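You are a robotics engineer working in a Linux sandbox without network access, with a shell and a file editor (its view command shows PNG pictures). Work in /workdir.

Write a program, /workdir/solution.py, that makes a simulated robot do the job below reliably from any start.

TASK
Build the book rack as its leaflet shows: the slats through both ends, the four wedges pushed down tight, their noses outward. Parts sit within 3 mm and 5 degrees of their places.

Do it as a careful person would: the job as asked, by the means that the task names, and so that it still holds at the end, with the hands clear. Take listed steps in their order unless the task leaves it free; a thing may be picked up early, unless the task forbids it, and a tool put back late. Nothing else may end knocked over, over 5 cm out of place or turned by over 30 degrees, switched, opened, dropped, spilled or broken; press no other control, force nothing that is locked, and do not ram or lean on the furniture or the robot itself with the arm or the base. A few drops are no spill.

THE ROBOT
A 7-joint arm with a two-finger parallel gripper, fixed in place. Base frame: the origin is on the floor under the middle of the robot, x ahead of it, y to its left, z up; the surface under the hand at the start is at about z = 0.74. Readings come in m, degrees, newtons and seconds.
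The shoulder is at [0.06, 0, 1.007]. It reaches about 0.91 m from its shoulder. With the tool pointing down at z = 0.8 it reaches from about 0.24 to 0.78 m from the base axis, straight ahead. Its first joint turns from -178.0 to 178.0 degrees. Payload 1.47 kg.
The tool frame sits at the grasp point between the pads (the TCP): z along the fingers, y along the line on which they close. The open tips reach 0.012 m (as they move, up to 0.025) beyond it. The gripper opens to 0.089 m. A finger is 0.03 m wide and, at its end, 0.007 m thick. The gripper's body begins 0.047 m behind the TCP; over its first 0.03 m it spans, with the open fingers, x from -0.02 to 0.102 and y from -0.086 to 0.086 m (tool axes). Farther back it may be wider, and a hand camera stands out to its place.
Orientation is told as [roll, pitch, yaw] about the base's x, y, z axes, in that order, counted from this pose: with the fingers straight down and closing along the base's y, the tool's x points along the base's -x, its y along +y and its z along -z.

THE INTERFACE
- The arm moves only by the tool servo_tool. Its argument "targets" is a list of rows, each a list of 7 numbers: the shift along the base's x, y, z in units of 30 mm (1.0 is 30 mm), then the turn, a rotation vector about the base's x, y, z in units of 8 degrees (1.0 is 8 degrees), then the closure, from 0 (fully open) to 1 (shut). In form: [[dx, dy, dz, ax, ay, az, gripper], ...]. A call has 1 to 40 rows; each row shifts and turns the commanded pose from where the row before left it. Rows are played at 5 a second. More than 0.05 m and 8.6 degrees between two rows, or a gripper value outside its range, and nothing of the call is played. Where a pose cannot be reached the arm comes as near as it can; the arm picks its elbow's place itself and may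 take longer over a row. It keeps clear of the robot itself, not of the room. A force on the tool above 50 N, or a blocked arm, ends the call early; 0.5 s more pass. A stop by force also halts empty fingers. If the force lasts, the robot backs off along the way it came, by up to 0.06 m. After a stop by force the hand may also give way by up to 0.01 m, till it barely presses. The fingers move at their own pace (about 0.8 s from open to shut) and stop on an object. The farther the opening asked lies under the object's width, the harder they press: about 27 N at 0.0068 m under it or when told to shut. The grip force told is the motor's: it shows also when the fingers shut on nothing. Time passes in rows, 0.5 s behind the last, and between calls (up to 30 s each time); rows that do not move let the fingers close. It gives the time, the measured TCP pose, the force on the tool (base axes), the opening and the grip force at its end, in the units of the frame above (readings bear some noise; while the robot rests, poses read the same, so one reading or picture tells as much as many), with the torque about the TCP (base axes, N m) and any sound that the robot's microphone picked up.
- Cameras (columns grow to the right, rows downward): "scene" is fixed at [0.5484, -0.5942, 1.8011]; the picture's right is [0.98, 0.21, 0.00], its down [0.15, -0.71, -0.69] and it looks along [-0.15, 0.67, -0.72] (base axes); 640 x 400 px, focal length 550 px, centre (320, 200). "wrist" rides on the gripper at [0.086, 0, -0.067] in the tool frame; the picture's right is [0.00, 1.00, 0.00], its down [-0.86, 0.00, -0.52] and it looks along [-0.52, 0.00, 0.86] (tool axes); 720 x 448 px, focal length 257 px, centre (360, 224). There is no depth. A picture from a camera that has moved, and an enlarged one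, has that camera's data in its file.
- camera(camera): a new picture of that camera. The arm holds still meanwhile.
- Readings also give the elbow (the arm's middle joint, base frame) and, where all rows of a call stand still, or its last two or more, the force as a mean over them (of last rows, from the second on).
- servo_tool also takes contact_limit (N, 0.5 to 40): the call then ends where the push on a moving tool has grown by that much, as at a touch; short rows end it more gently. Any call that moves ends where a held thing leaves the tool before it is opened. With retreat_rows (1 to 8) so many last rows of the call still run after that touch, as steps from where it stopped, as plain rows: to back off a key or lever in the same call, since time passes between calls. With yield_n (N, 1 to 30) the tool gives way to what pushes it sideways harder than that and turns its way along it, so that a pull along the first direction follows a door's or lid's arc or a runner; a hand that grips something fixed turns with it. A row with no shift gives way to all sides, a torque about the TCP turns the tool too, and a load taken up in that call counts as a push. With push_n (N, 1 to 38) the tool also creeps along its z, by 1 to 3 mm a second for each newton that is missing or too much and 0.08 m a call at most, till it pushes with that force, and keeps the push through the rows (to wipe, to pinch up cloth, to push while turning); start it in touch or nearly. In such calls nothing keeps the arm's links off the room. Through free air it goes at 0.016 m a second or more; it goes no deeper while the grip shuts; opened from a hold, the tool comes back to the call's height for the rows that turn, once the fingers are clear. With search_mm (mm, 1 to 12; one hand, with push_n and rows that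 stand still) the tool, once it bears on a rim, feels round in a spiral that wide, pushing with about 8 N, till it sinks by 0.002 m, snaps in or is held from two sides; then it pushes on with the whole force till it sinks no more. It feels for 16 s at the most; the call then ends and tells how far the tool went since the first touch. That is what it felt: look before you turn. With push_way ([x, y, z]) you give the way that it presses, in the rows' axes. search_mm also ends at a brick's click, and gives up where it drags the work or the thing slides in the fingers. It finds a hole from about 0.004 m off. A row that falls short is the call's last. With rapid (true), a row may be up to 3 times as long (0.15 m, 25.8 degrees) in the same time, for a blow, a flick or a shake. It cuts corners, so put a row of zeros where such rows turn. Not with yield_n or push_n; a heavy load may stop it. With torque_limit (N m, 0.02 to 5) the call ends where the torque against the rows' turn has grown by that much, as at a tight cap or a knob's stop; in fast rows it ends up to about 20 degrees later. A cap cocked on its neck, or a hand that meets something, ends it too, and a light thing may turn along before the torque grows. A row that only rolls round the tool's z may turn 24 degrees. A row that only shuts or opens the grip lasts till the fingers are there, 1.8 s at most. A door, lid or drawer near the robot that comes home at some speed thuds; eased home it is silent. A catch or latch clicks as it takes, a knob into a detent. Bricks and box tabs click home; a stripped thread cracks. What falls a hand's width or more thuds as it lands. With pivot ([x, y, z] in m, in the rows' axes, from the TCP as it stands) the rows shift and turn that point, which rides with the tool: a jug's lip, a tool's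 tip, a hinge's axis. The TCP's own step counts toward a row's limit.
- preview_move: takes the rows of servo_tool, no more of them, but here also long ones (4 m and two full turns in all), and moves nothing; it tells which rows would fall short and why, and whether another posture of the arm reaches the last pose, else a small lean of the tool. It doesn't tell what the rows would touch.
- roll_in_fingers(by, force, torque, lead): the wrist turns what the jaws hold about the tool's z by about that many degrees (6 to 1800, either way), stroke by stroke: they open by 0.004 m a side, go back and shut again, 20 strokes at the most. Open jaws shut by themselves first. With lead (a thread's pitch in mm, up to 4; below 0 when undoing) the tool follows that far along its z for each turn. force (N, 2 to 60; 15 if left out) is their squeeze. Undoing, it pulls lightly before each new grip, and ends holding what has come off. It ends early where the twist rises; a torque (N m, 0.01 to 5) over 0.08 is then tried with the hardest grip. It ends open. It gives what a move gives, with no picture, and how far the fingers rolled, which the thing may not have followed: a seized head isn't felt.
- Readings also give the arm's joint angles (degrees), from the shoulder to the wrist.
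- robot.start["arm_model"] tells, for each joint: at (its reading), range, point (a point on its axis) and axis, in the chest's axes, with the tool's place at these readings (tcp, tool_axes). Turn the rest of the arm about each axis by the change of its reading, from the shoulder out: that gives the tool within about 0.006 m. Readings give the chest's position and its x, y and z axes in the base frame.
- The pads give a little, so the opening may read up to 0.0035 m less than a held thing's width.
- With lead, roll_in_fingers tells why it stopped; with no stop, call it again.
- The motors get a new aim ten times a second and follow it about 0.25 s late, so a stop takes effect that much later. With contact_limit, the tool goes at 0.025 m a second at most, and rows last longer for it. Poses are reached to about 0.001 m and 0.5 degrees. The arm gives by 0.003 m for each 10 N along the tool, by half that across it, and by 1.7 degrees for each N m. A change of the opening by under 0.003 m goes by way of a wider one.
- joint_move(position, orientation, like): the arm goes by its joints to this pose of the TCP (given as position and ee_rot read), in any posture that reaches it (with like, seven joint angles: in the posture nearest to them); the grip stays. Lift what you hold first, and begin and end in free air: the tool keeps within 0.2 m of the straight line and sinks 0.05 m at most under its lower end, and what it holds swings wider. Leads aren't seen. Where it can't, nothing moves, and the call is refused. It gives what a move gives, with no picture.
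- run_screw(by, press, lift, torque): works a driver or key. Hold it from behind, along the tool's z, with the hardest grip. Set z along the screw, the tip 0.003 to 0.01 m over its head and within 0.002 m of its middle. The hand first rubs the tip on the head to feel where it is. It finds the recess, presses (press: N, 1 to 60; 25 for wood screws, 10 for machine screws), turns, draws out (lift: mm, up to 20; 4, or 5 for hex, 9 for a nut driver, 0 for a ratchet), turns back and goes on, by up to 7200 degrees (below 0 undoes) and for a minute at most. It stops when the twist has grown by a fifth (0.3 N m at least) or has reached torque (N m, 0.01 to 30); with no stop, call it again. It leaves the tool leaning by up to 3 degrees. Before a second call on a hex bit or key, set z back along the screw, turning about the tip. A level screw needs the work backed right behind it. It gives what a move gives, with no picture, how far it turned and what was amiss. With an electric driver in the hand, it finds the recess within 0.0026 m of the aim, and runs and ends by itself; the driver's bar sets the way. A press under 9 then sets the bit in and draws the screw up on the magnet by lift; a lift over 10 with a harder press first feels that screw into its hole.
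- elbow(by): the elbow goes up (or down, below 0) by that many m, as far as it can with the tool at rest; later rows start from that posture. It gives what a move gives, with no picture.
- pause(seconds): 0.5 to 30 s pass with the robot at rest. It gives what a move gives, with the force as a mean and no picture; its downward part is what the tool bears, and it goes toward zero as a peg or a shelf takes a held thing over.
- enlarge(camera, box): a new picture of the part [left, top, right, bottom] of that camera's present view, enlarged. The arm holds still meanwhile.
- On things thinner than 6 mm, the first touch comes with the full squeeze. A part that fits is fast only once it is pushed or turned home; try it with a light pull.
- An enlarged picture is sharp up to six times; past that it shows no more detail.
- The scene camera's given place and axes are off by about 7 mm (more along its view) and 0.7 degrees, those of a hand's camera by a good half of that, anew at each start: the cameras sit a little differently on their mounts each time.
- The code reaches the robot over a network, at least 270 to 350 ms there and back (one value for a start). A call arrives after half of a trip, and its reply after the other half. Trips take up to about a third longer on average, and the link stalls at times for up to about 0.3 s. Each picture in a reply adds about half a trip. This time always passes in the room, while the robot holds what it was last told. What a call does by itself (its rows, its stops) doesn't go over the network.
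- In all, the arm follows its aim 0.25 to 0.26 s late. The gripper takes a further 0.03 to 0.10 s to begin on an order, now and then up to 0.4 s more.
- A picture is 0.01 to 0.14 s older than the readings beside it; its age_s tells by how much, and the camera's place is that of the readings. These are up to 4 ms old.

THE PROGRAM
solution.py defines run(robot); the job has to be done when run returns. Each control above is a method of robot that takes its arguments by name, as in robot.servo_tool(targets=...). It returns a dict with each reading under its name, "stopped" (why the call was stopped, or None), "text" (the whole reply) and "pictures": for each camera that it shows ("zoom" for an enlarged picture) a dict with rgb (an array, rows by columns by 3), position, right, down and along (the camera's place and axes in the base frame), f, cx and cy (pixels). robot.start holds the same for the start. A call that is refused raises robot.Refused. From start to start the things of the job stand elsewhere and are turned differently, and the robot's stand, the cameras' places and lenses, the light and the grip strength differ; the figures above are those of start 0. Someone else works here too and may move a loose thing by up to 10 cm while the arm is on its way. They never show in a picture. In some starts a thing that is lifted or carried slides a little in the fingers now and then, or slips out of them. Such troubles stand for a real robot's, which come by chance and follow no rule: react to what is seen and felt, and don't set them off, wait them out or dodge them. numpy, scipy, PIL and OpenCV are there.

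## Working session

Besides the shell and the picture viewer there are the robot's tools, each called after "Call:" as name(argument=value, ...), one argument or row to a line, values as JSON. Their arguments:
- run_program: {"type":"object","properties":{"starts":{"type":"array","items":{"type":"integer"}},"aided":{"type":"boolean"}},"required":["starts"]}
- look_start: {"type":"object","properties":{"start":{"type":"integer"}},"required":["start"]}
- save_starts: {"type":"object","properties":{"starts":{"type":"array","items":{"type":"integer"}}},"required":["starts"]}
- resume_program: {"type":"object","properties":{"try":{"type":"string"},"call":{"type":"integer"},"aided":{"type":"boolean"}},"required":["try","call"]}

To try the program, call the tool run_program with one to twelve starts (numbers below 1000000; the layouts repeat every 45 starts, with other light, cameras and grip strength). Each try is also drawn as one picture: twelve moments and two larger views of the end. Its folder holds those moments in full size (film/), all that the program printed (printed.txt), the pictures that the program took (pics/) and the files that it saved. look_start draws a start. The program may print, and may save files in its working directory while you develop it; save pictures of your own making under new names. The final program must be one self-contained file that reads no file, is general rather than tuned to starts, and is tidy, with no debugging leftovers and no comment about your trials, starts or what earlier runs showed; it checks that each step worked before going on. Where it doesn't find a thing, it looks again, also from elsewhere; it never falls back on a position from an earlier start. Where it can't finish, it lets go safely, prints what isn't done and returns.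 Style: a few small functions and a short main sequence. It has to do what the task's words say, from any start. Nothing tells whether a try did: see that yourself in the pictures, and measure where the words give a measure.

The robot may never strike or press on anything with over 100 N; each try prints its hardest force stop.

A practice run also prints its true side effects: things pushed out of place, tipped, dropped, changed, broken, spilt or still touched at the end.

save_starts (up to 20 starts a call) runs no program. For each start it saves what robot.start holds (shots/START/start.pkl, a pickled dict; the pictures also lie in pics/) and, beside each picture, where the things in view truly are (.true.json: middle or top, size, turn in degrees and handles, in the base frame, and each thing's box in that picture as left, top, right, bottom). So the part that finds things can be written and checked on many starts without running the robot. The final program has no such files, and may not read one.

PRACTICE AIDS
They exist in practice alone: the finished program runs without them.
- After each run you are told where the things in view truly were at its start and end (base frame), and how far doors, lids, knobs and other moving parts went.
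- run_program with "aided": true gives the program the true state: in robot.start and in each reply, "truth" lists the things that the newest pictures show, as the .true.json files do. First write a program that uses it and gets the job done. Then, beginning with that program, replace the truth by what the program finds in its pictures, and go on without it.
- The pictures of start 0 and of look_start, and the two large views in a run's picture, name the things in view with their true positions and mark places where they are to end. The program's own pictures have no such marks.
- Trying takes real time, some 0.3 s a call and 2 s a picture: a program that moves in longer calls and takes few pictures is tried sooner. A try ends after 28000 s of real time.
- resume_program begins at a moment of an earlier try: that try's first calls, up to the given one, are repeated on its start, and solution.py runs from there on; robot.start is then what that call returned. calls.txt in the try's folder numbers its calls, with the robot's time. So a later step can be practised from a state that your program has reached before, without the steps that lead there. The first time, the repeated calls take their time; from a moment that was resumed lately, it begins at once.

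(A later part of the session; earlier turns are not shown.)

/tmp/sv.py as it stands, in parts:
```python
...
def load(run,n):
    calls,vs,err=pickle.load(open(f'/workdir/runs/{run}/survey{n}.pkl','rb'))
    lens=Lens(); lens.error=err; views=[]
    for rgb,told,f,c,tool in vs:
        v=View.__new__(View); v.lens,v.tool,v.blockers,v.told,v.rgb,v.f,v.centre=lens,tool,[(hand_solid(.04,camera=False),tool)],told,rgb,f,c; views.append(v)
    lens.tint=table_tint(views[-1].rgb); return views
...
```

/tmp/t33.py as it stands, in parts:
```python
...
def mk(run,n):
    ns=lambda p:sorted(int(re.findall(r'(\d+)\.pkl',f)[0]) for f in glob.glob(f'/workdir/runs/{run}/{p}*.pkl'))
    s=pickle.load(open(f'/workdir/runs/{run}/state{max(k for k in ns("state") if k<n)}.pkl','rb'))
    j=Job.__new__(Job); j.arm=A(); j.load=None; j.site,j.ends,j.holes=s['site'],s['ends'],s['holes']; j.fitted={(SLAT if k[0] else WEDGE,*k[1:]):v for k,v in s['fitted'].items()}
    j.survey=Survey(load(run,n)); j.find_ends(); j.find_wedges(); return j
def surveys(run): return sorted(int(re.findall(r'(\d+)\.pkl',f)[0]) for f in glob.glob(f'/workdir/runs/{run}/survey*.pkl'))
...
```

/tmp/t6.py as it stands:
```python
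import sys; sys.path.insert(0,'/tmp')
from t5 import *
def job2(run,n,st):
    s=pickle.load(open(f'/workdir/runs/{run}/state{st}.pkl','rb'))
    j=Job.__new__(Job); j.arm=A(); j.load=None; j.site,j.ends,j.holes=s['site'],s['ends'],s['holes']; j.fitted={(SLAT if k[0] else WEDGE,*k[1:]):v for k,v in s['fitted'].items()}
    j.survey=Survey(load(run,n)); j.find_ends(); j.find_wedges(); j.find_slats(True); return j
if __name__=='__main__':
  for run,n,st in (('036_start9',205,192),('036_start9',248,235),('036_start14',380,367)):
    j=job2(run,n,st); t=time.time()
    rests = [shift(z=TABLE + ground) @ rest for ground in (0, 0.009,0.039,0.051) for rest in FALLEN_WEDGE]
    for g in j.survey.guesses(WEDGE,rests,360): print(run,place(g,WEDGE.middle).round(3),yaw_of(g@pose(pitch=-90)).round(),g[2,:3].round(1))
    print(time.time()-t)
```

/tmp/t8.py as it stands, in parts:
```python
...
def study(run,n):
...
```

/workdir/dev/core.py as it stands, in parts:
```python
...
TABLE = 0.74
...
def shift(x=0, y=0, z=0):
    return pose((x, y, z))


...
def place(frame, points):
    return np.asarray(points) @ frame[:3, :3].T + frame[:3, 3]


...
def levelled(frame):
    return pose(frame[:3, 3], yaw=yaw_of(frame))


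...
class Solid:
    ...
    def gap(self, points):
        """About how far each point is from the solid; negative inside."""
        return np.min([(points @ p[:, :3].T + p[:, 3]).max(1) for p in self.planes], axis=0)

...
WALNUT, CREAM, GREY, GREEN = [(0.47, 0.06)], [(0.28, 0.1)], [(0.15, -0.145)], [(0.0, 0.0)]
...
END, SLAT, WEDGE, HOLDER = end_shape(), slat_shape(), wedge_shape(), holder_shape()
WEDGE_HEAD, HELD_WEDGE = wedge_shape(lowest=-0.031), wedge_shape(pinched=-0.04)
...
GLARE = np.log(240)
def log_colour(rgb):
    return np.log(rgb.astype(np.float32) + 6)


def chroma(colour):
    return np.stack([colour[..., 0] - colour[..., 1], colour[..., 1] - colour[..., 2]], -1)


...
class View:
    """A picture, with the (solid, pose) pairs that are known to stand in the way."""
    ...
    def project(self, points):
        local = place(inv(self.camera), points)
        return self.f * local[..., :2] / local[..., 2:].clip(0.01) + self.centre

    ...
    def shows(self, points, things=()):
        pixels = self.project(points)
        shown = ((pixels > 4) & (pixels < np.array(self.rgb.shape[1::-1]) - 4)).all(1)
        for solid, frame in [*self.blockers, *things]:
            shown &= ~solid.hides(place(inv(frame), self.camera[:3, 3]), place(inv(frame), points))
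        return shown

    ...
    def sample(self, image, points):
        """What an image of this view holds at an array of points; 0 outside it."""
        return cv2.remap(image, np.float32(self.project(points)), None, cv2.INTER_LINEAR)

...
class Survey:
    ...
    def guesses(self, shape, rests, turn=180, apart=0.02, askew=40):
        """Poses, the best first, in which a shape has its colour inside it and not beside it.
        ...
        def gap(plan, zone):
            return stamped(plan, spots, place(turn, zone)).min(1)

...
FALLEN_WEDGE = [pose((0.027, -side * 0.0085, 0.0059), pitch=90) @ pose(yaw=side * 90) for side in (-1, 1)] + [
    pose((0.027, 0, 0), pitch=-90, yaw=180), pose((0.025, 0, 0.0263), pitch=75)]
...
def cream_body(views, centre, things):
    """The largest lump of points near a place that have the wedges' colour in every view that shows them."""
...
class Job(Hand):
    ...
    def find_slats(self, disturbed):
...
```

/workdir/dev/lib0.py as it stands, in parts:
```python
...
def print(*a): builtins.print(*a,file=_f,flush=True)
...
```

```bash
cd /tmp; sed -n 1,30p t8.py; python3 - <<'E'
import pickle,sys
sys.path.insert(0,'/workdir/dev')
d=pickle.load(open('/tmp/holders.pkl','rb'))
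print(len(d)); print(sorted(d)[:130])
E
```

```text
import sys; sys.path.insert(0,'/tmp')
from t6 import *
import glob,re
def study(run,n):
    ns=lambda p:sorted(int(re.findall(r'(\d+)\.pkl',f)[0]) for f in glob.glob(f'/workdir/runs/{run}/{p}*.pkl'))
    sv=max(k for k in ns('survey') if k<n); st=max(k for k in ns('state') if k<sv)
    j=job2(run,sv,st)
    vs,err,tint,centre,things=pickle.load(open(f'/workdir/runs/{run}/study{n}.pkl','rb'))
    lens=Lens(tint); lens.error=err; views=[]
    for rgb,told,f,c,tool in vs:
        v=View.__new__(View); v.lens,v.tool,v.blockers,v.told,v.rgb,v.f,v.centre=lens,tool,[(hand_solid(.04,camera=False),tool)],told,rgb,f,c; views.append(v)
    return j,views,centre
def wedge_of(j,views,centre):
    th=j.survey.things
    return best_fit([Fit(WEDGE,g,views,[3,3,3,5,5,10],g@pose(WEDGE.middle),th) for g in ways_to_lie(cream_body(views,centre,th))],least=.3,enough=1)
CASES=[('040_start90',522),('040_start91',392),('040_start92',258),('040_start93',282),('040_start96',568),('040_start98',229),('040_start100',260),('040_start101',198)]
if __name__=='__main__':
  ims=[]
  for run,n in CASES:
    j,views,c=study(run,n); f=wedge_of(j,views,c); w=j.survey.add(WEDGE,f.pose)
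    out=[]
    for g in (fallen_grip(w,45),fallen_grip(w,0),fallen_grip(w,0,180)):
        t=w@g.tool(pitch=g.variants[0][2]); h=j.survey.heights([w])
        out.append((round(j.choose_grip(w,g,[])[0]),round(float(strain(t))),round(1e3*float(clearance(h,place(t,hand_solid(g.opening).outline(.012)))))))
    print(run,out)
    v=j.survey.views; best=min(v,key=lambda v:norm(v.project(w[:3,3])-(360,200))); p=best.project(w[:3,3]).astype(int)
    im=np.pad(best.rgb,((100,100),(100,100),(0,0)))[p[1]+30:p[1]+170,p[0]:p[0]+200,::-1]; ims.append(cv2.resize(im,None,fx=2,fy=2))
  viz.sheet(ims,4,400,280)
116
[('055_start135', 36, 1), ('055_start136', 36, 1), ('055_start137', 36, 1), ('055_start138', 38, 1), ('055_start139', 36, 1), ('055_start140', 36, 1), ('055_start141', 36, 1), ('055_start142', 38, 1), ('055_start143', 38, 1), ('055_start144', 36, 1), ('055_start145', 36, 1), ('055_start146', 36, 1), ('057_start225', 38, 1), ('057_start225', 571, 0), ('057_start226', 36, 1), ('057_start226', 495, 0), ('057_start227', 36, 1), ('057_start227', 375, 0), ('057_start228', 36, 1), ('057_start228', 394, 0), ('057_start229', 36, 1), ('057_start229', 382, 0), ('057_start230', 36, 1), ('057_start230', 394, 0), ('057_start231', 38, 1), ('057_start231', 397, 0), ('057_start232', 61, 1), ('057_start232', 451, 0), ('057_start233', 36, 1), ('057_start233', 426, 0), ('057_start234', 36, 1), ('057_start234', 384, 0), ('057_start235', 36, 1), ('057_start235', 421, 0), ('057_start236', 36, 1), ('057_start236', 382, 0), ('063_start114', 36, 1), ('063_start114', 478, 0), ('063_start117', 36, 1), ('063_start117', 403, 0), ('063_start183', 36, 1), ('063_start183', 634, 0), ('063_start185', 36, 1), ('063_start185', 419, 0), ('063_start190', 61, 1), ('063_start190', 432, 0), ('063_start69', 38, 1), ('063_start69',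 497, 0), ('063_start72', 36, 1), ('063_start72', 393, 0), ('063_start74', 36, 1), ('063_start74', 524, 0), ('064_start186', 36, 1), ('064_start186', 435, 0), ('064_start65', 36, 1), ('064_start65', 443, 0), ('064_start66', 36, 1), ('064_start66', 475, 0), ('064_start70', 38, 1), ('064_start70', 412, 0), ('065_start110', 36, 1), ('065_start110', 534, 0), ('065_start111', 36, 1), ('065_start111', 374, 0), ('065_start112', 36, 1), ('065_start112', 402, 0), ('065_start113', 38, 1), ('065_start113', 427, 0), ('065_start115', 36, 1), ('065_start115', 445, 0), ('065_start116', 38, 1), ('065_start116', 379, 0), ('065_start118', 38, 1), ('065_start118', 623, 0), ('065_start119', 36, 1), ('065_start119', 413, 0), ('065_start120', 36, 1), ('065_start120', 403, 0), ('065_start121', 38, 1), ('065_start121', 387, 0), ('065_start73', 36, 1), ('065_start73', 467, 0), ('065_start75', 36, 1), ('065_start75', 433, 0), ('066_start158', 36, 1), ('066_start158', 405, 0), ('066_start160', 36, 1), ('066_start160', 523, 0), ('066_start161', 38, 1), ('066_start161', 403, 0), ('066_start163', 38, 1), ('066_start163', 631, 0), ('066_start164', 36, 1), ('066_start164', 504, 0), ('066_start165', 36, 1), ('066_start165', 401, 0), ('066_start166', 36, 1), ('066_start166', 400, 0), ('066_start204', 38, 1), ('066_start204', 554, 0), ('066_start207', 61, 1), ('066_start207', 419, 0), ('066_start208', 63, 1), ('066_start208', 476, 0), ('069_start496', 36, 1), ('069_start496', 562, 0), ('069_start497', 38, 1), ('069_start497', 909, 0), ('069_start506', 36, 1), ('069_start512', 36, 1), ('069_start512', 66, 1), ('069_start512', 109, 1), ('069_start512', 153, 1), ('069_start512', 217, 1), ('069_start512', 287, 1), ('069_start512', 353, 1)]
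```

```bash
cd /tmp; cat > t34.py <<'E'
import sys; sys.path.insert(0,'/tmp')
from t33 import *
d=pickle.load(open('/tmp/holders.pkl','rb'))
out={}
for (run,n,full),(holder,ends,holes) in sorted(d.items()):
    views=load(run,n)
    cols=[log_colour(cv2.GaussianBlur(v.rgb,(3,3),0)) for v in views]
    th=[(END,e) for e in ends]
    rows=[]
    for y,l in holes.items():
        w=levelled(holder)@l
        pts=place(w,WEDGE_HEAD.cloud[WEDGE_HEAD.gap(WEDGE_HEAD.cloud)<-.004])
        hole=place(levelled(holder),[(a,y+b,0.002) for a in (-.003,0,.003) for b in (-.003,0,.003)])
        r=[]
        for v,c in zip(views,cols):
            if v.shows(pts).all():
                s=v.sample(c,pts[None])[0]
                h=v.sample(c,hole[None])[0]
                r.append(dict(s=s,h=h,tint=v.lens.tint,free=v.shows(pts,th).all()))
        rows.append(r)
    out[run,n,full]=rows
pickle.dump(out,open('/tmp/holes_samples.pkl','wb'))
E
time python3 t34.py
```

```text
real	0m8.485s
user	0m7.488s
sys	0m1.200s
```

```bash
cd /tmp; cat > t35.py <<'E'
import pickle,numpy as np,sys
sys.path.insert(0,'/workdir/dev')
from core import chroma,GLARE
d=pickle.load(open('/tmp/holes_samples.pkl','rb'))
def old(c,t):
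    x=chroma(c)-t; like=np.exp(-((x-(.28,.1))**2).sum(-1)/(2*.11**2)); return np.maximum(like,c.mean(-1)>GLARE)
def blend(lo,hi,target=(.15,-.145)):
    def f(c,t):
        x=chroma(c)-t; s=np.clip((np.exp(c.mean(-1))-lo)/(hi-lo),0,1)[...,None]
        ref=np.array((.28,.1))*(1-s)+s*np.array(target)
        return np.maximum(np.exp(-((x-ref)**2).sum(-1)/(2*.11**2)),old(c,t))
    return f
def ev(f,name):
    F=[];E=[]
    for k,rows in d.items():
        for i,r in enumerate(rows):
            v=np.median([f(q['s'],q['tint']).mean() for q in r] or [0])
            (F if k[2] else E).append((round(float(v),2),k[0],k[1],i))
    F.sort();E.sort(reverse=True)
    print(name,'\n full',F[:8],'\n empty',E[:6])
ev(old,'old')
for lo,hi in ((170,230),(180,240),(190,240),(160,240)): ev(blend(lo,hi),f'blend{lo}-{hi}')
# chroma vs brightness of wedge heads
B=[];X=[]
for k,rows in d.items():
    if k[2]:
        for r in rows:
            for q in r:
                if q['free']: B.append(np.exp(q['s'].mean(-1)).mean()); X.append(chroma(q['s']).mean(0)-q['tint'])
B=np.array(B);X=np.array(X)
for lo in range(60,260,15):
    m=(B>=lo)&(B<lo+15)
    if m.sum(): print(lo,m.sum(),X[m].mean(0).round(2),X[m].std(0).round(2))
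E
python3 t35.py
```

```text
old 
 full [(0.2, '069_start512', 217, 3), (0.23, '069_start512', 109, 3), (0.24, '069_start512', 66, 3), (0.24, '069_start512', 153, 3), (0.25, '069_start512', 36, 3), (0.25, '069_start512', 153, 2), (0.26, '069_start512', 66, 2), (0.26, '069_start512', 109, 2)] 
 empty [(0.32, '057_start226', 495, 1), (0.29, '057_start226', 495, 0), (0.21, '057_start226', 495, 2), (0.17, '065_start118', 623, 2), (0.16, '066_start208', 476, 2), (0.16, '066_start160', 523, 2)]
blend170-230 
 full [(0.58, '065_start113', 38, 0), (0.58, '065_start113', 38, 1), (0.58, '066_start163', 38, 0), (0.61, '063_start69', 38, 3), (0.67, '065_start120', 36, 3), (0.68, '065_start118', 38, 0), (0.7, '066_start208', 63, 0), (0.72, '057_start233', 36, 0)] 
 empty [(0.32, '057_start226', 495, 1), (0.29, '057_start226', 495, 0), (0.21, '057_start226', 495, 2), (0.17, '065_start118', 623, 2), (0.16, '066_start208', 476, 2), (0.16, '066_start160', 523, 2)]
blend180-240 
 full [(0.58, '065_start113', 38, 0), (0.58, '065_start113', 38, 1), (0.58, '066_start163', 38, 0), (0.61, '063_start69', 38, 3), (0.67, '065_start120', 36, 3), (0.68, '065_start118', 38, 0), (0.7, '066_start208', 63, 0), (0.72, '057_start233', 36, 0)] 
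 empty [(0.32, '057_start226', 495, 1), (0.29, '057_start226', 495, 0), (0.21, '057_start226', 495, 2), (0.17, '065_start118', 623, 2), (0.16, '066_start208', 476, 2), (0.16, '066_start160', 523, 2)]
blend190-240 
 full [(0.58, '065_start113', 38, 0), (0.58, '065_start113', 38, 1), (0.58, '066_start163', 38, 0), (0.61, '063_start69', 38, 3), (0.67, '065_start120', 36, 3), (0.68, '065_start118', 38, 0), (0.7, '066_start208', 63, 0), (0.72, '057_start233', 36, 0)] 
 empty [(0.32, '057_start226', 495, 1), (0.29, '057_start226', 495, 0), (0.21, '057_start226', 495, 2), (0.17, '065_start118', 623, 2), (0.16, '066_start208', 476, 2), (0.16, '066_start160', 523, 2)]
blend160-240 
 full [(0.58, '065_start113', 38, 0), (0.58, '065_start113', 38, 1), (0.58, '066_start163', 38, 0), (0.61, '063_start69', 38, 3), (0.67, '065_start120', 36, 3), (0.68, '065_start118', 38, 0), (0.7, '066_start208', 63, 0), (0.72, '057_start233', 36, 0)] 
 empty [(0.32, '057_start226', 495, 1), (0.29, '057_start226', 495, 0), (0.21, '057_start226', 495, 2), (0.17, '065_start118', 623, 2), (0.16, '066_start208', 476, 2), (0.16, '066_start160', 523, 2)]
75 1 [0.35 0.2 ] [0. 0.]
90 9 [0.35 0.19] [0.01 0.01]
105 21 [0.34 0.16] [0.01 0.02]
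120 86 [0.33 0.15] [0.01 0.02]
135 127 [0.32 0.14] [0.01 0.02]
150 174 [0.31 0.13] [0.02 0.02]
165 180 [0.3  0.12] [0.02 0.02]
180 131 [0.29 0.11] [0.03 0.03]
195 89 [0.26 0.07] [0.05 0.06]
210 53 [0.22 0.02] [0.04 0.08]
225 19 [0.2  0.01] [0.02 0.06]
240 4 [ 0.18 -0.02] [0.02 0.03]
```

```bash
cd /tmp; cat > t36.py <<'E'
exec(open('/tmp/t35.py').read().split("ev(old,'old')")[0])
def ev2(f,name):
    F=[];E=[]
    for k,rows in d.items():
        for i,r in enumerate(rows):
            v=np.median([f(q) for q in r] or [0])
            (F if k[2] else E).append((round(float(v),2),k[0],k[1],i))
    F.sort();E.sort()
    print(name,'\n full',F[:4],F[-4:],'\n empty',E[:4],E[-4:])
ev2(lambda q:(chroma(q['h']).mean(0)-q['tint'])[1],'G-B')
ev2(lambda q:(chroma(q['h']).mean(0)-q['tint'])[0],'R-G')
ev2(lambda q:(chroma(q['h']).mean(0)-q['tint']).sum(),'R-B')
ev2(lambda q:q['h'].mean(),'bright')
b=blend(180,240)
ev2(lambda q:b(q['h'],q['tint']).mean(),'blend h')
E
python3 t36.py
```

```text
G-B 
 full [(-0.08, '069_start512', 36, 3), (-0.08, '069_start512', 217, 3), (-0.06, '069_start512', 36, 2), (-0.06, '069_start512', 109, 3)] [(0.2, '066_start163', 38, 2), (0.2, '069_start497', 38, 0), (0.22, '057_start227', 36, 0), (0.22, '065_start113', 38, 0)] 
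 empty [(0.42, '057_start226', 495, 0), (0.42, '057_start226', 495, 1), (0.42, '066_start166', 400, 1), (0.43, '057_start229', 382, 2)] [(0.65, '063_start69', 497, 3), (0.66, '057_start227', 375, 0), (0.67, '066_start158', 405, 0), (0.68, '057_start227', 375, 3)]
R-G 
 full [(0.19, '069_start512', 36, 2), (0.19, '069_start512', 36, 3), (0.19, '069_start512', 66, 2), (0.19, '069_start512', 109, 2)] [(0.38, '065_start113', 38, 1), (0.38, '066_start163', 38, 2), (0.39, '065_start113', 38, 0), (0.41, '069_start512', 217, 0)] 
 empty [(0.4, '057_start226', 495, 1), (0.41, '057_start226', 495, 0), (0.46, '057_start226', 495, 2), (0.46, '063_start69', 497, 0)] [(0.58, '065_start113', 427, 1), (0.58, '065_start120', 403, 0), (0.6, '057_start227', 375, 3), (0.6, '065_start113', 427, 0)]
R-B 
 full [(0.11, '069_start512', 36, 3), (0.11, '069_start512', 217, 3), (0.13, '069_start512', 36, 2), (0.13, '069_start512', 153, 3)] [(0.58, '063_start69', 38, 3), (0.58, '065_start113', 38, 1), (0.58, '065_start120', 36, 1), (0.6, '065_start113', 38, 0)] 
 empty [(0.82, '057_start226', 495, 1), (0.83, '057_start226', 495, 0), (0.9, '057_start226', 495, 2), (0.9, '057_start230', 394, 1)] [(1.23, '063_start69', 497, 3), (1.24, '057_start227', 375, 0), (1.24, '066_start158', 405, 0), (1.28, '057_start227', 375, 3)]
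bright 
 full [(4.27, '066_start163', 38, 1), (4.35, '066_start163', 38, 2), (4.37, '066_start208', 63, 1), (4.42, '065_start113', 38, 0)] [(5.41, '063_start183', 36, 2), (5.43, '064_start70', 38, 3), (5.45, '063_start183', 36, 0), (5.45, '063_start183', 36, 1)] 
 empty [(3.37, '063_start72', 393, 2), (3.42, '065_start113', 427, 1), (3.42, '066_start158', 405, 1), (3.45, '063_start72', 393, 1)] [(4.23, '066_start161', 403, 2), (4.27, '064_start70', 412, 3), (4.42, '066_start161', 403, 1), (4.43, '066_start161', 403, 0)]
blend h 
 full [(0.36, '065_start113', 38, 0), (0.43, '065_start113', 38, 1), (0.44, '057_start227', 36, 0), (0.44, '063_start69', 38, 3)] [(0.97, '063_start69', 38, 0), (0.97, '065_start115', 36, 0), (0.97, '065_start115', 36, 1), (0.98, '069_start512', 109, 3)] 
 empty [(0.0, '057_start225', 571, 0), (0.0, '057_start225', 571, 1), (0.0, '057_start225', 571, 2), (0.0, '057_start225', 571, 3)] [(0.02, '057_start226', 495, 1), (0.02, '063_start72', 393, 2), (0.02, '063_start72', 393, 3), (0.02, '066_start166', 400, 1)]
```

```bash
cd /tmp; rm -f /tmp/m.png; python3 t33.py
```

```text
153
-0.0825 [(0.68, [0.2199999988079071, 0.03999999910593033], 192), (0.77, [0.28999999165534973, 0.12999999523162842], 157), (0.73, [0.2199999988079071, 0.03999999910593033], 188)]
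-0.0275 [(0.63, [0.20000000298023224, 0.019999999552965164], 205), (0.49, [0.1899999976158142, 0.0], 205), (0.59, [0.20000000298023224, 0.019999999552965164], 193)]
0.0275 [(0.19, [0.18000000715255737, -0.09000000357627869], 213), (0.59, [0.20000000298023224, 0.019999999552965164], 201), (0.25, [0.18000000715255737, -0.07000000029802322], 200)]
0.0825 [(0.13, [0.17000000178813934, -0.10999999940395355], 214), (0.61, [0.20000000298023224, 0.019999999552965164], 202), (0.24, [0.18000000715255737, -0.07000000029802322], 202)]
```

View /tmp/m.png

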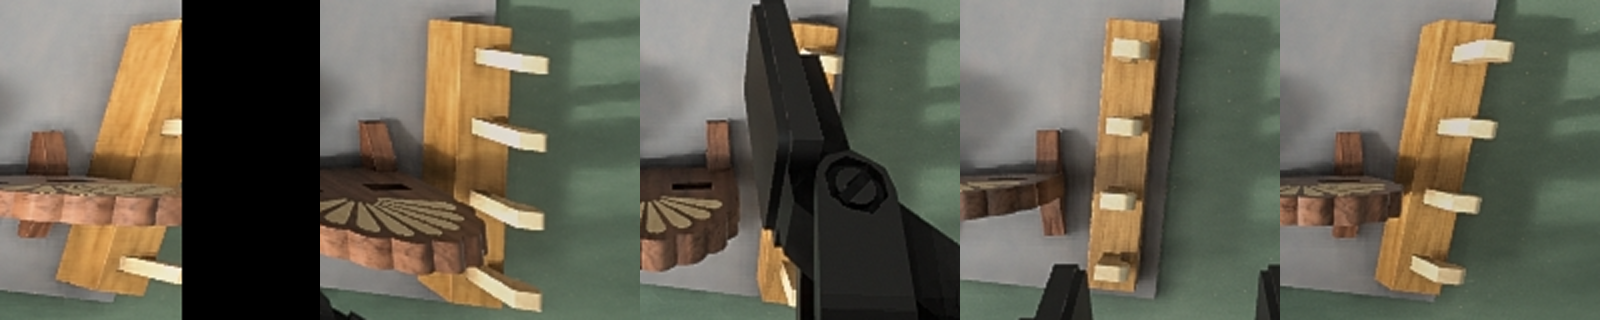

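```bash
cd /workdir/runs/069_start512; cat printed.txt | tail -30; ls *.pkl | tr '\n' ' '; cat /workdir/dev/stub.py | head -40; cat /workdir/dev/hooks.py
```

```text
the first wedge: a wedge is not to be seen
the first wedge: a wedge is not to be seen
the first wedge: a wedge is not to be seen
the first wedge: the wedge does not sit as it should
the first wedge: a wedge is not to be seen
the first wedge: a wedge is not to be seen
the first wedge: a wedge is not to be seen
the first wedge: a wedge is not to be seen
the first wedge: a wedge is not to be seen
the first wedge: a wedge is not to be seen
Not done: the first wedge, the second wedge, the second end, the third wedge, the fourth wedge, tightening the wedges
held054.pkl held055.pkl held056.pkl held057.pkl held058.pkl held061.pkl held062.pkl held063.pkl held064.pkl held065.pkl held067.pkl held068.pkl held069.pkl held070.pkl held071.pkl held074.pkl held075.pkl held076.pkl held077.pkl held078.pkl state0.pkl state140.pkl state204.pkl state23.pkl state270.pkl state336.pkl state415.pkl state499.pkl state514.pkl state53.pkl state585.pkl state658.pkl state731.pkl state802.pkl state96.pkl study164.pkl study171.pkl study179.pkl study188.pkl study195.pkl study202.pkl study228.pkl study235.pkl study243.pkl study252.pkl study261.pkl study268.pkl study298.pkl study305.pkl study312.pkl study319.pkl study326.pkl study334.pkl study444.pkl study451.pkl study460.pkl study467.pkl study476.pkl study485.pkl study542.pkl study549.pkl study558.pkl study567.pkl study574.pkl study583.pkl study615.pkl study624.pkl study633.pkl study642.pkl study649.pkl study656.pkl study688.pkl study697.pkl study704.pkl study713.pkl study720.pkl study729.pkl study759.pkl study766.pkl study773.pkl study782.pkl study791.pkl study800.pkl study830.pkl study837.pkl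 study846.pkl study855.pkl study864.pkl study873.pkl survey109.pkl survey13.pkl survey153.pkl survey217.pkl survey287.pkl survey353.pkl survey36.pkl survey432.pkl survey512.pkl survey531.pkl survey602.pkl survey66.pkl survey675.pkl survey748.pkl survey819.pkl import sys
sys.path.insert(0,'/workdir/dev')
import hooks
def run(robot): hooks.go(robot)
"""dev only: logging wrappers around core"""
import sys,pickle,builtins,time,traceback,functools
sys.path.insert(0,'/workdir/dev')
import core,viz,warnings; warnings.simplefilter('ignore')
from core import *
_f=open('log.txt','w')
def log(*a): builtins.print(*a,file=_f,flush=True)
def both(*a): log('PRINT',*a); builtins.print(*a)
core.print=both
SC=np.array([1e3,1e3,1e3,1,1,1])
def fmt(x,p=1): return np.array2string(np.asarray(x,float),precision=p,suppress_small=True,max_line_width=200,separator=' ').replace('  ',' ').replace('  ',' ')
def pf(f): return fmt(np.r_[f[:3,3]*1e3,Rotation.from_matrix(f[:3,:3]).as_euler('xyz',degrees=True)])
class St: n=0; calls=0; job=None; depth=0; truth=None; pics=[]
class Proxy:
    def __init__(s,r): s.r=r; s.start=r.start; s.Refused=r.Refused
    def __getattr__(s,k):
        f=getattr(s.r,k)
        def g(**a):
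            St.calls+=1
            try: r=f(**a)
            except s.Refused as e: log('REFUSED',k,str(e)[:300]); raise
            if r.get('truth'): St.truth=r['truth']
            if k in('servo_tool','joint_move'):
                lim={x[:4]:y for x,y in a.items() if x not in('targets','position','orientation','like','push_way')}
                snd=[l for l in r['text'].split('\n') if 'sound' in l or 'heard' in l or 'thud' in l]
                if (lim and lim.get('cont')!=6) or r['stopped'] or snd or (k=='joint_move' and St.calls<5) or norm(r['wrist_force'])>5 or 'out of reach' in r['text']:
                    log('   c%d t%.0f'%(St.calls,r['time_s']),k[:5],len(a.get('targets',[])),lim,'at',fmt(np.array(r['position'])*1e3),r['ee_rot'],'F',r['wrist_force'],r.get('mean force',''),'w',r['width'],(r['stopped'] or '').replace('the force on the tool changed by as much as was asked','TOUCH')[:90].split('; the comm')[0],*snd, r['joint angles'] if k=='joint_move' else '')
            return r
        return g
_fi=Fit.__init__
def fi(f,shape,guess,views,spread,*a,**k):
    _fi(f,shape,guess,views,spread,*a,**k)
    if len(views)>2: St.sv.append('%s %.2f'%(shape.name.split()[-1],f.score)); return
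    St.n+=1
    log('   fit',St.n,shape.name,'%.2f'%f.score,'off',fmt(untwist(inv(guess)@f.pose)*SC),'pose',pf(f.pose))
    if shape is HELD_WEDGE: v=views[0]; pickle.dump((cv2.imencode('.jpg',v.rgb,[1,95])[1],v.told,v.f,v.centre,v.tool,v.lens.error,v.lens.tint,guess),open('held%03d.pkl'%St.n,'wb'))
    if f.lines: cv2.imwrite('fit%03d.jpg'%St.n,viz.overlay(f,0,label=str(St.n)),[1,80])
    else: cv2.imwrite('fit%03d.jpg'%St.n,views[0].rgb[...,::-1])
Fit.__init__=fi; St.sv=[]
def trace(cls,name,after=None):
    f=getattr(cls,name)
    def g(s,*a,**k):
        St.job=s if cls is not Arm else St.job
        d=[x.name if isinstance(x,Shape) else pf(x) if getattr(x,'shape',0)==(4,4) else x for x in a if not isinstance(x,(list,View,Grip))]
        log(' '*St.depth+'>',name,*d,'c%d'%St.calls); St.depth+=1
        try: r=f(s,*a,**k)
        finally: St.depth-=1
        if after: after(s,r)
        return r
    setattr(cls,name,g)
def surveyed(j,r):
    log('   survey',*St.sv,'| t%.0f'%j.arm.reading['time_s']); St.sv=[]
    log('   ends',*map(pf,j.ends),'slats',*map(pf,j.slats),'wedges',len(j.wedges))
_S=Survey.__init__
def si(s,views,*a):
    St.pics.append((St.calls,[(v.rgb,v.told,v.f,v.centre,v.tool) for v in views],views[0].lens.error.copy()))
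    if St.keep: pickle.dump(St.pics[-1],open('survey%d.pkl'%St.calls,'wb'))
    _S(s,views,*a)
Survey.__init__=si; St.keep=True
def state(j):
    N=lambda k:(k[0] is SLAT,*k[1:])
    return dict(site=j.site,ends=j.ends,holes=j.holes,fitted={N(k):v for k,v in j.fitted.items()},error=j.arm.lens.error,closure=1-j.arm.opening/FULL_OPENING,mount=j.arm.mount,tint=j.arm.lens.tint)
_la=Job.look_around
def la(j,*a):
    pickle.dump(state(j),open('state%d.pkl'%St.calls,'wb')); return _la(j,*a)
Job.look_around=la
trace(Job,'look_around',surveyed)
trace(Job,'calibrate',lambda j,r:log('   lens',fmt(untwist(j.arm.lens.error)*SC,2)))
trace(Job,'press',lambda j,r:None)
for n in 'stand_first_end fit_slat fit_wedge fit_second_end tighten let_go push_slat retrieve_wedge insert_wedge find_fallen_wedge stow feed free move_rack uncover restand'.split(): trace(Job,n)
trace(Hand,'pick',lambda j,r:log('   held: width',j.arm.reading['width'],'grip',j.arm.reading['gripper_force'],pf(j.held)))
trace(Hand,'draw_wedge',lambda j,r:log('   drawn',j.arm.reading['mean force'])); trace(Hand,'carry'); trace(Hand,'put')
_rt=core.route
def rt(start,goal,body,*a):
    p=_rt(start,goal,body,*a); log('   route z %.0f..%.0f..%.0f'%(p[0,2]*1e3,p[:,2].max()*1e3,p[-1,2]*1e3),'goal',fmt(coordinates(goal)*SC),'turn %.0f'%(p[-1,3]-p[0,3]),'bend %.0f'%(1e3*norm(p[20,:2]-(p[0,:2]+p[-1,:2])/2)));return p
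core.route=rt
_bt=core.bare_tenon
def bt(v,s): r=_bt(v,s); log('   bare %.1f'%(r*1e3)); return r
core.bare_tenon=bt
def go(robot):
    try: core.run(Proxy(robot))
    except Stop: pass
    except Exception: log(traceback.format_exc()); builtins.print('CRASH',traceback.format_exc()[-300:])

def resume(robot,run,call,step,start):
    """continue from the look_around that began after that call"""
    st=pickle.load(open(f'/workdir/runs/{run}/state{call}.pkl','rb'))
    s0=pickle.load(open(f'/workdir/shots/{start}/start.pkl','rb'))
    robot.start['pictures']=s0['pictures']; j=Job(Proxy(robot))
    j.site,j.ends,j.holes=st['site'],st['ends'],st['holes']; j.fitted={(SLAT if k[0] else WEDGE,*k[1:]):v for k,v in st['fitted'].items()}
    j.arm.lens.error,j.arm.opening,j.arm.mount,j.arm.lens.tint=st['error'],(1-st['closure'])*FULL_OPENING,st['mount'],st['tint']
    j.arm.lens.calibrated=True; j.survey=type("S",(),{"table":False})
    return j

_ps=Job.push_slat
def ps(j,side,out):
    arm=j.arm; mv=arm.move
    def ft():
        R=j.carried[:3,:3]; r=arm.reading
        return np.r_[np.array(r['wrist_force'])@R, np.array(r['ft_torque'])@R*100]
    base=ft()
    log('   base',fmt(base),'w',arm.reading['width'],arm.reading['gripper_force'],'slat',pf(inv(seat(j.rack,side))@j.carried))
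    def move(*a,**k):
        r=mv(*a,**k); log('   ft',fmt(ft()-base),'w',arm.reading['width'],arm.reading['gripper_force'],'slat',pf(inv(seat(j.rack,side))@j.carried)); return r
    arm.move=move
    try: return _ps(j,side,out)
    finally: del arm.move
Job.push_slat=ps
_so=Arm.set_opening
def so(a,o):
    _so(a,o)
    if .039<o<.043 and o!=.04: log('   opening %.1f -> %.1f F %.1f'%(o*1e3,a.reading['width']*1e3,a.reading['gripper_force']))
Arm.set_opening=so
trace(Job,'park')
class Stop(Exception): pass
def until(name):
    def stop(*a): raise Stop()
    setattr(Job,name,stop)

trace(Job,'park_wedge'); trace(Job,'study_wedge',lambda j,r:log('   studied',*St.sv,pf(r)) or St.sv.clear())
_cb=core.cream_body
def cb(views,centre,things):
    pts=_cb(views,centre,things); St.sv.clear()
    names={id(v):k for k,v in vars(core).items() if isinstance(v,Shape)}
    pickle.dump(([(v.rgb,v.told,v.f,v.centre,v.tool) for v in views],views[0].lens.error,views[0].lens.tint,centre,[(names[id(s)],f) for s,f in things]),open('study%d.pkl'%St.calls,'wb'))
    log('   cream',len(pts),'c%d'%St.calls); return pts
core.cream_body=cb
def drops(shape,seed):
    """let the load go at a random place of its first carry in each step"""
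    rng=np.random.default_rng(seed); armed=set(); _tr=Hand.travel
    def travel(j,goal,*a,**k):
        key=(j.count(SLAT),j.count(WEDGE))
        if j.load is not shape or key in armed or (shape is WEDGE and j.grip is not WEDGE_GRIP): return _tr(j,goal,*a,**k)
        armed.add(key); arm=j.arm; play=arm.play; share=rng.uniform(.12,.95)
        def cut(frames,**lim):
            if len(frames)<9 or norm(frames[-1][:2,3]-arm.aim[:2,3])<.03: return play(frames,**lim)
            frames=frames[:40]; n=int(share*len(frames)); frames=frames[:n+4]
            rows=[[*map(float,difference(b,a)/([.03]*3+[8]*3)),1-(arm.opening if i<n-1 else j.grip.width+.008)/FULL_OPENING] for i,(a,b) in enumerate(zip([arm.aim]+frames,frames))]
            arm.reading=arm.robot.servo_tool(targets=rows); arm.aim=arm.tool; arm.opening=j.grip.width+.008
            log('   DROP at %.2f'%share,pf(frames[n]@j.held)); raise Slip('dropped on purpose')
        arm.play=cut
        try: return _tr(j,goal,*a,**k)
        finally: del arm.play
    Hand.travel=travel

def go_on(robot,table,steps=1):
    """table: (run,call,step index); the one whose calls.txt time matches is taken"""
    import re
    t=robot.start['time_s']
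    def when(run,call):
        for l in open(f'/workdir/runs/{run}/calls.txt'):
            m=re.match(r'\s*(\d+)\D+([\d.]+)',l)
            if m and int(m[1])==call: return float(m[2])
    run,call,k=min(table,key=lambda r:abs(when(*r[:2])-t)); log('resume',run,call,t,when(run,call))
    job=resume(robot,run,call,k,int(run.split('start')[1])%45)
    S=[(job.calibrate,),(job.stand_first_end,),(job.fit_slat,-1),(job.fit_slat,1),(job.fit_wedge,0,-1),(job.fit_wedge,0,1),(job.fit_second_end,),(job.fit_wedge,1,-1),(job.fit_wedge,1,1),(job.tighten,)]
    try:
      for step,*d in S[k:k+steps]:
        for attempt in range(1,5):
            try: job.look_around(attempt); job.straighten_rack(); step(*d); break
            except Trouble as e: both(step.__name__,d,e); job.let_go(e)
        else: return both('failed')
      both('done')
    except Exception: log(traceback.format_exc()); builtins.print('CRASH',traceback.format_exc()[-300:])
```

```bash
cd /workdir/runs/069_start512; grep -n "study_wedge\|cream\|studied\|PRINT\|survey " log.txt | sed -n 30,130p | cut -c1-170; cat > /tmp/t37.py <<'E'
import sys; sys.path.insert(0,'/tmp')
from t33 import *
run='069_start512'; ims=[]
for n in surveys(run)[9:10]:
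    for v in load(run,n):
        x,y=v.project(np.array([.235,.395,.745])).astype(int); ims.append(cv2.resize(cv2.copyMakeBorder(v.rgb,400,400,400,400,0)[max(y+340,0):y+460,max(x+340,0):x+460,::-1],(300,300),interpolation=cv2.INTER_CUBIC) if -300<x<1000 and -300<y<700 else np.zeros((300,300,3),np.uint8))
cv2.imwrite('/tmp/m.png',np.hstack(ims))
E
cd /tmp; rm -f m.png; python3 t37.py
```

```text
181:   > study_wedge [-0.2447906   0.66071186  0.76307905] c261
185:   cream 740 c268
186:PRINT the first wedge: a wedge is not to be seen
189:   survey wedge 0.27 wedge 0.19 wedge 0.22 wedge 0.21 wedge 0.16 wedge 0.12 wedge 0.15 wedge 0.10 end 0.59 end 0.64 holder 0.57 board 0.62 | t676
199:   > study_wedge [-0.1887906   0.59671186  0.75107905] c291
203:   cream 0 c298
204:   > study_wedge [-0.1567906   0.56471186  0.75107905] c298
208:   cream 0 c305
209:   > study_wedge [-0.0127906   0.42071186  0.75107905] c305
213:   cream 0 c312
214:   > study_wedge [-0.2447906   0.65271186  0.75107905] c312
218:   cream 805 c319
219:   > study_wedge [-0.1247906   0.53271186  0.75107905] c319
223:   cream 0 c326
224:   > study_wedge [0.08501179 0.52367125 0.76307905] c326
228:   cream 0 c334
229:PRINT the first wedge: a wedge is not to be seen
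232:   survey end 0.60 end 0.63 holder 0.55 board 0.63 | t876
301:PRINT the first wedge: the wedge does not sit as it should
304:   survey end 0.58 end 0.26 end 0.62 holder 0.58 board 0.63 | t1032
314:   > study_wedge [0.25206001 0.396      0.79350718] c436
318:   cream 187 c444
319:   > study_wedge [-0.2767906   0.68471186  0.75107905] c444
323:   cream 357 c451
324:   > study_wedge [-0.0760494   0.47603482  0.7459    ] c451
328:   cream 0 c460
329:   > study_wedge [-0.1647906   0.57271186  0.75107905] c460
333:   cream 0 c467
334:   > study_wedge [0.0672094  0.34071186 0.75107905] c467
338:   cream 0 c476
339:   > study_wedge [0.08501179 0.52367125 0.76307905] c476
343:   cream 0 c485
352:   survey end 0.57 end 0.66 holder 0.58 board 0.60 | t1261
354:PRINT the first wedge: a wedge is not to be seen
357:   survey end 0.56 end 0.63 holder 0.59 board 0.61 | t1295
367:   > study_wedge [0.0352094  0.37271186 0.75107905] c535
371:   cream 0 c542
372:   > study_wedge [-0.1487906   0.55671186  0.75107905] c542
376:   cream 0 c549
377:   > study_wedge [-0.1807906   0.58871186  0.75107905] c549
381:   cream 0 c558
382:   > study_wedge [0.08501179 0.52367125 0.76307905] c558
386:   cream 0 c567
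387:   > study_wedge [-0.2767906   0.68471186  0.75107905] c567
391:   cream 353 c574
392:   > study_wedge [-0.0207906   0.42871186  0.75107905] c574
396:   cream 0 c583
397:PRINT the first wedge: a wedge is not to be seen
400:   survey end 0.57 end 0.63 holder 0.58 board 0.61 | t1497
410:   > study_wedge [-0.1647906   0.57271186  0.75107905] c606
414:   cream 0 c615
415:   > study_wedge [-0.1967906   0.60471186  0.75107905] c615
419:   cream 0 c624
420:   > study_wedge [-0.1247906   0.53271186  0.75107905] c624
424:   cream 0 c633
425:   > study_wedge [-0.0127906   0.42071186  0.75107905] c633
429:   cream 0 c642
430:   > study_wedge [0.08501179 0.52367125 0.76307905] c642
434:   cream 0 c649
435:   > study_wedge [-0.2767906   0.68471186  0.75107905] c649
439:   cream 353 c656
440:PRINT the first wedge: a wedge is not to be seen
443:   survey wedge 0.13 wedge 0.15 wedge 0.17 wedge 0.17 wedge 0.16 wedge 0.11 wedge 0.17 wedge 0.13 end 0.56 end 0.63 holder 0.57 board 0.62 | t1695
453:   > study_wedge [-0.1727906   0.58071186  0.75107905] c679
457:   cream 0 c688
458:   > study_wedge [0.08501179 0.52367125 0.76307905] c688
462:   cream 0 c697
463:   > study_wedge [-0.1407906   0.54871186  0.75107905] c697
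467:   cream 0 c704
468:   > study_wedge [-0.0927906   0.50071186  0.75107905] c704
472:   cream 0 c713
473:   > study_wedge [-0.2047906   0.61271186  0.75107905] c713
477:   cream 0 c720
478:   > study_wedge [-0.2767906   0.68471186  0.75107905] c720
482:   cream 350 c729
483:PRINT the first wedge: a wedge is not to be seen
486:   survey wedge 0.10 wedge 0.15 wedge 0.16 wedge 0.22 wedge 0.15 wedge 0.13 wedge 0.13 wedge 0.14 end 0.56 end 0.61 holder 0.58 board 0.62 | t1890
496:   > study_wedge [0.0592094  0.34871186 0.75107905] c752
500:   cream 0 c759
501:   > study_wedge [0.08394292 0.52401854 0.76050718] c759
505:   cream 0 c766
506:   > study_wedge [-0.2767906   0.68471186  0.75107905] c766
510:   cream 354 c773
511:   > study_wedge [-0.1327906   0.54071186  0.75107905] c773
515:   cream 0 c782
516:   > study_wedge [-0.1647906   0.57271186  0.75107905] c782
520:   cream 0 c791
521:   > study_wedge [-0.2447906   0.65271186  0.75107905] c791
525:   cream 747 c800
526:PRINT the first wedge: a wedge is not to be seen
529:   survey wedge 0.24 wedge 0.17 wedge 0.24 wedge 0.22 wedge 0.18 wedge 0.13 wedge 0.14 wedge 0.12 end 0.58 end 0.64 holder 0.60 board 0.62 | t2082
539:   > study_wedge [0.0272094  0.38071186 0.75107905] c823
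543:   cream 0 c830
544:   > study_wedge [-0.1327906   0.54071186  0.75107905] c830
548:   cream 0 c837
549:   > study_wedge [-0.1727906   0.58071186  0.75107905] c837
553:   cream 0 c846
554:   > study_wedge [-0.2527906   0.66071186  0.75107905] c846
558:   cream 681 c855
559:   > study_wedge [-0.2047906   0.61271186  0.75107905] c855
563:   cream 0 c864
```

View /tmp/m.png

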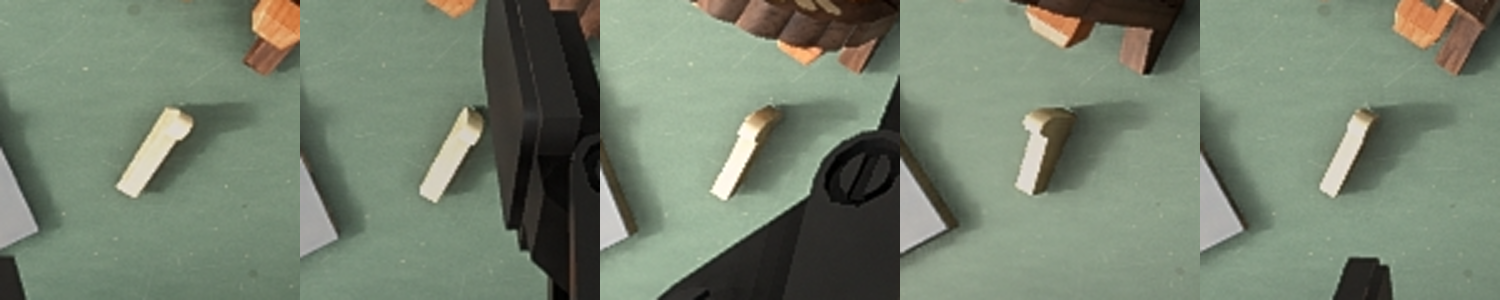

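```bash
cd /tmp; cat > t38.py <<'E'
import sys; sys.path.insert(0,'/tmp')
from t33 import *
import core
old=View.likeness
def blend(lo,hi):
    def likeness(self,colour,colours):
        tint=chroma(colour)-self.lens.tint
        if colours is CREAM:
            s=np.clip((np.exp(colour.mean(-1,keepdims=True))-lo)/(hi-lo),0,1)
            colours=[*CREAM,CREAM[0]+s*np.subtract(GREY[0],CREAM[0])]
            return np.maximum(colour.mean(-1)>GLARE,np.max([np.exp(-((tint-c)**2).sum(-1)/(2*.11**2)) for c in colours],axis=0))
        return np.max([np.exp(-((tint-c)**2).sum(-1)/(2*.11**2)) for c in colours],axis=0)
    return likeness
run='069_start512'
for name,f in (('old',old),('180-240',blend(180,240)),('170-230',blend(170,230)),('190-230',blend(190,230))):
    View.likeness=f
    for n in (432,531,602):
        j=mk(run,n)
        with contextlib.suppress(Trouble): j.find_slats(True)
        rests=[shift(z=TABLE+g)@r for g in (0,.012,.045) for r in FALLEN_WEDGE]
        print(name,n,len(j.wedges),[place(g,WEDGE.middle).round(2)[:2].tolist() for g in j.survey.guesses(WEDGE,rests,360,.045,180)])
    j,views,c=study(run,444); print('  body',len(cream_body(views,c,j.survey.things)))
E
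time python3 t38.py
```

```text
old 432 2 [[-0.28, 0.68], [-0.08, 0.48], [0.25, 0.4], [-0.16, 0.57], [0.07, 0.34], [0.09, 0.52]]
old 531 3 [[0.04, 0.37], [-0.15, 0.56], [-0.18, 0.59], [0.09, 0.52], [-0.28, 0.68], [-0.02, 0.43]]
old 602 3 [[-0.16, 0.57], [-0.2, 0.6], [-0.12, 0.52], [-0.01, 0.42], [0.09, 0.52], [-0.28, 0.68]]
  body 249
180-240 432 3 [[0.24, 0.4], [0.47, 0.61], [0.5, 0.56], [0.35, 0.74], [0.44, 0.64], [0.41, 0.7]]
180-240 531 3 [[0.24, 0.4], [0.04, 0.37], [-0.15, 0.56], [0.35, 0.74], [-0.18, 0.59], [0.48, 0.63]]
180-240 602 3 [[0.24, 0.4], [0.35, 0.74], [0.48, 0.63], [0.4, 0.69], [0.52, 0.59], [0.44, 0.64]]
  body 839
170-230 432 3 [[0.24, 0.4], [0.5, 0.56], [0.35, 0.74], [0.47, 0.61], [0.44, 0.64], [0.41, 0.7]]
170-230 531 3 [[0.24, 0.4], [0.35, 0.74], [0.48, 0.63], [0.52, 0.59], [0.41, 0.68], [0.44, 0.64]]
170-230 602 3 [[0.24, 0.4], [0.35, 0.74], [0.46, 0.6], [0.52, 0.59], [0.4, 0.69], [0.48, 0.66]]
  body 839
190-230 432 3 [[0.24, 0.4], [-0.28, 0.68], [-0.08, 0.48], [0.47, 0.61], [-0.16, 0.57], [0.07, 0.34]]
190-230 531 3 [[0.24, 0.4], [0.04, 0.37], [-0.15, 0.56], [-0.18, 0.59], [-0.28, 0.68], [0.09, 0.52]]
190-230 602 3 [[0.24, 0.4], [0.35, 0.74], [0.48, 0.63], [-0.16, 0.57], [-0.2, 0.6], [-0.12, 0.52]]
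  body 839
real	2m31.008s
user	3m20.360s
sys	0m2.309s
```

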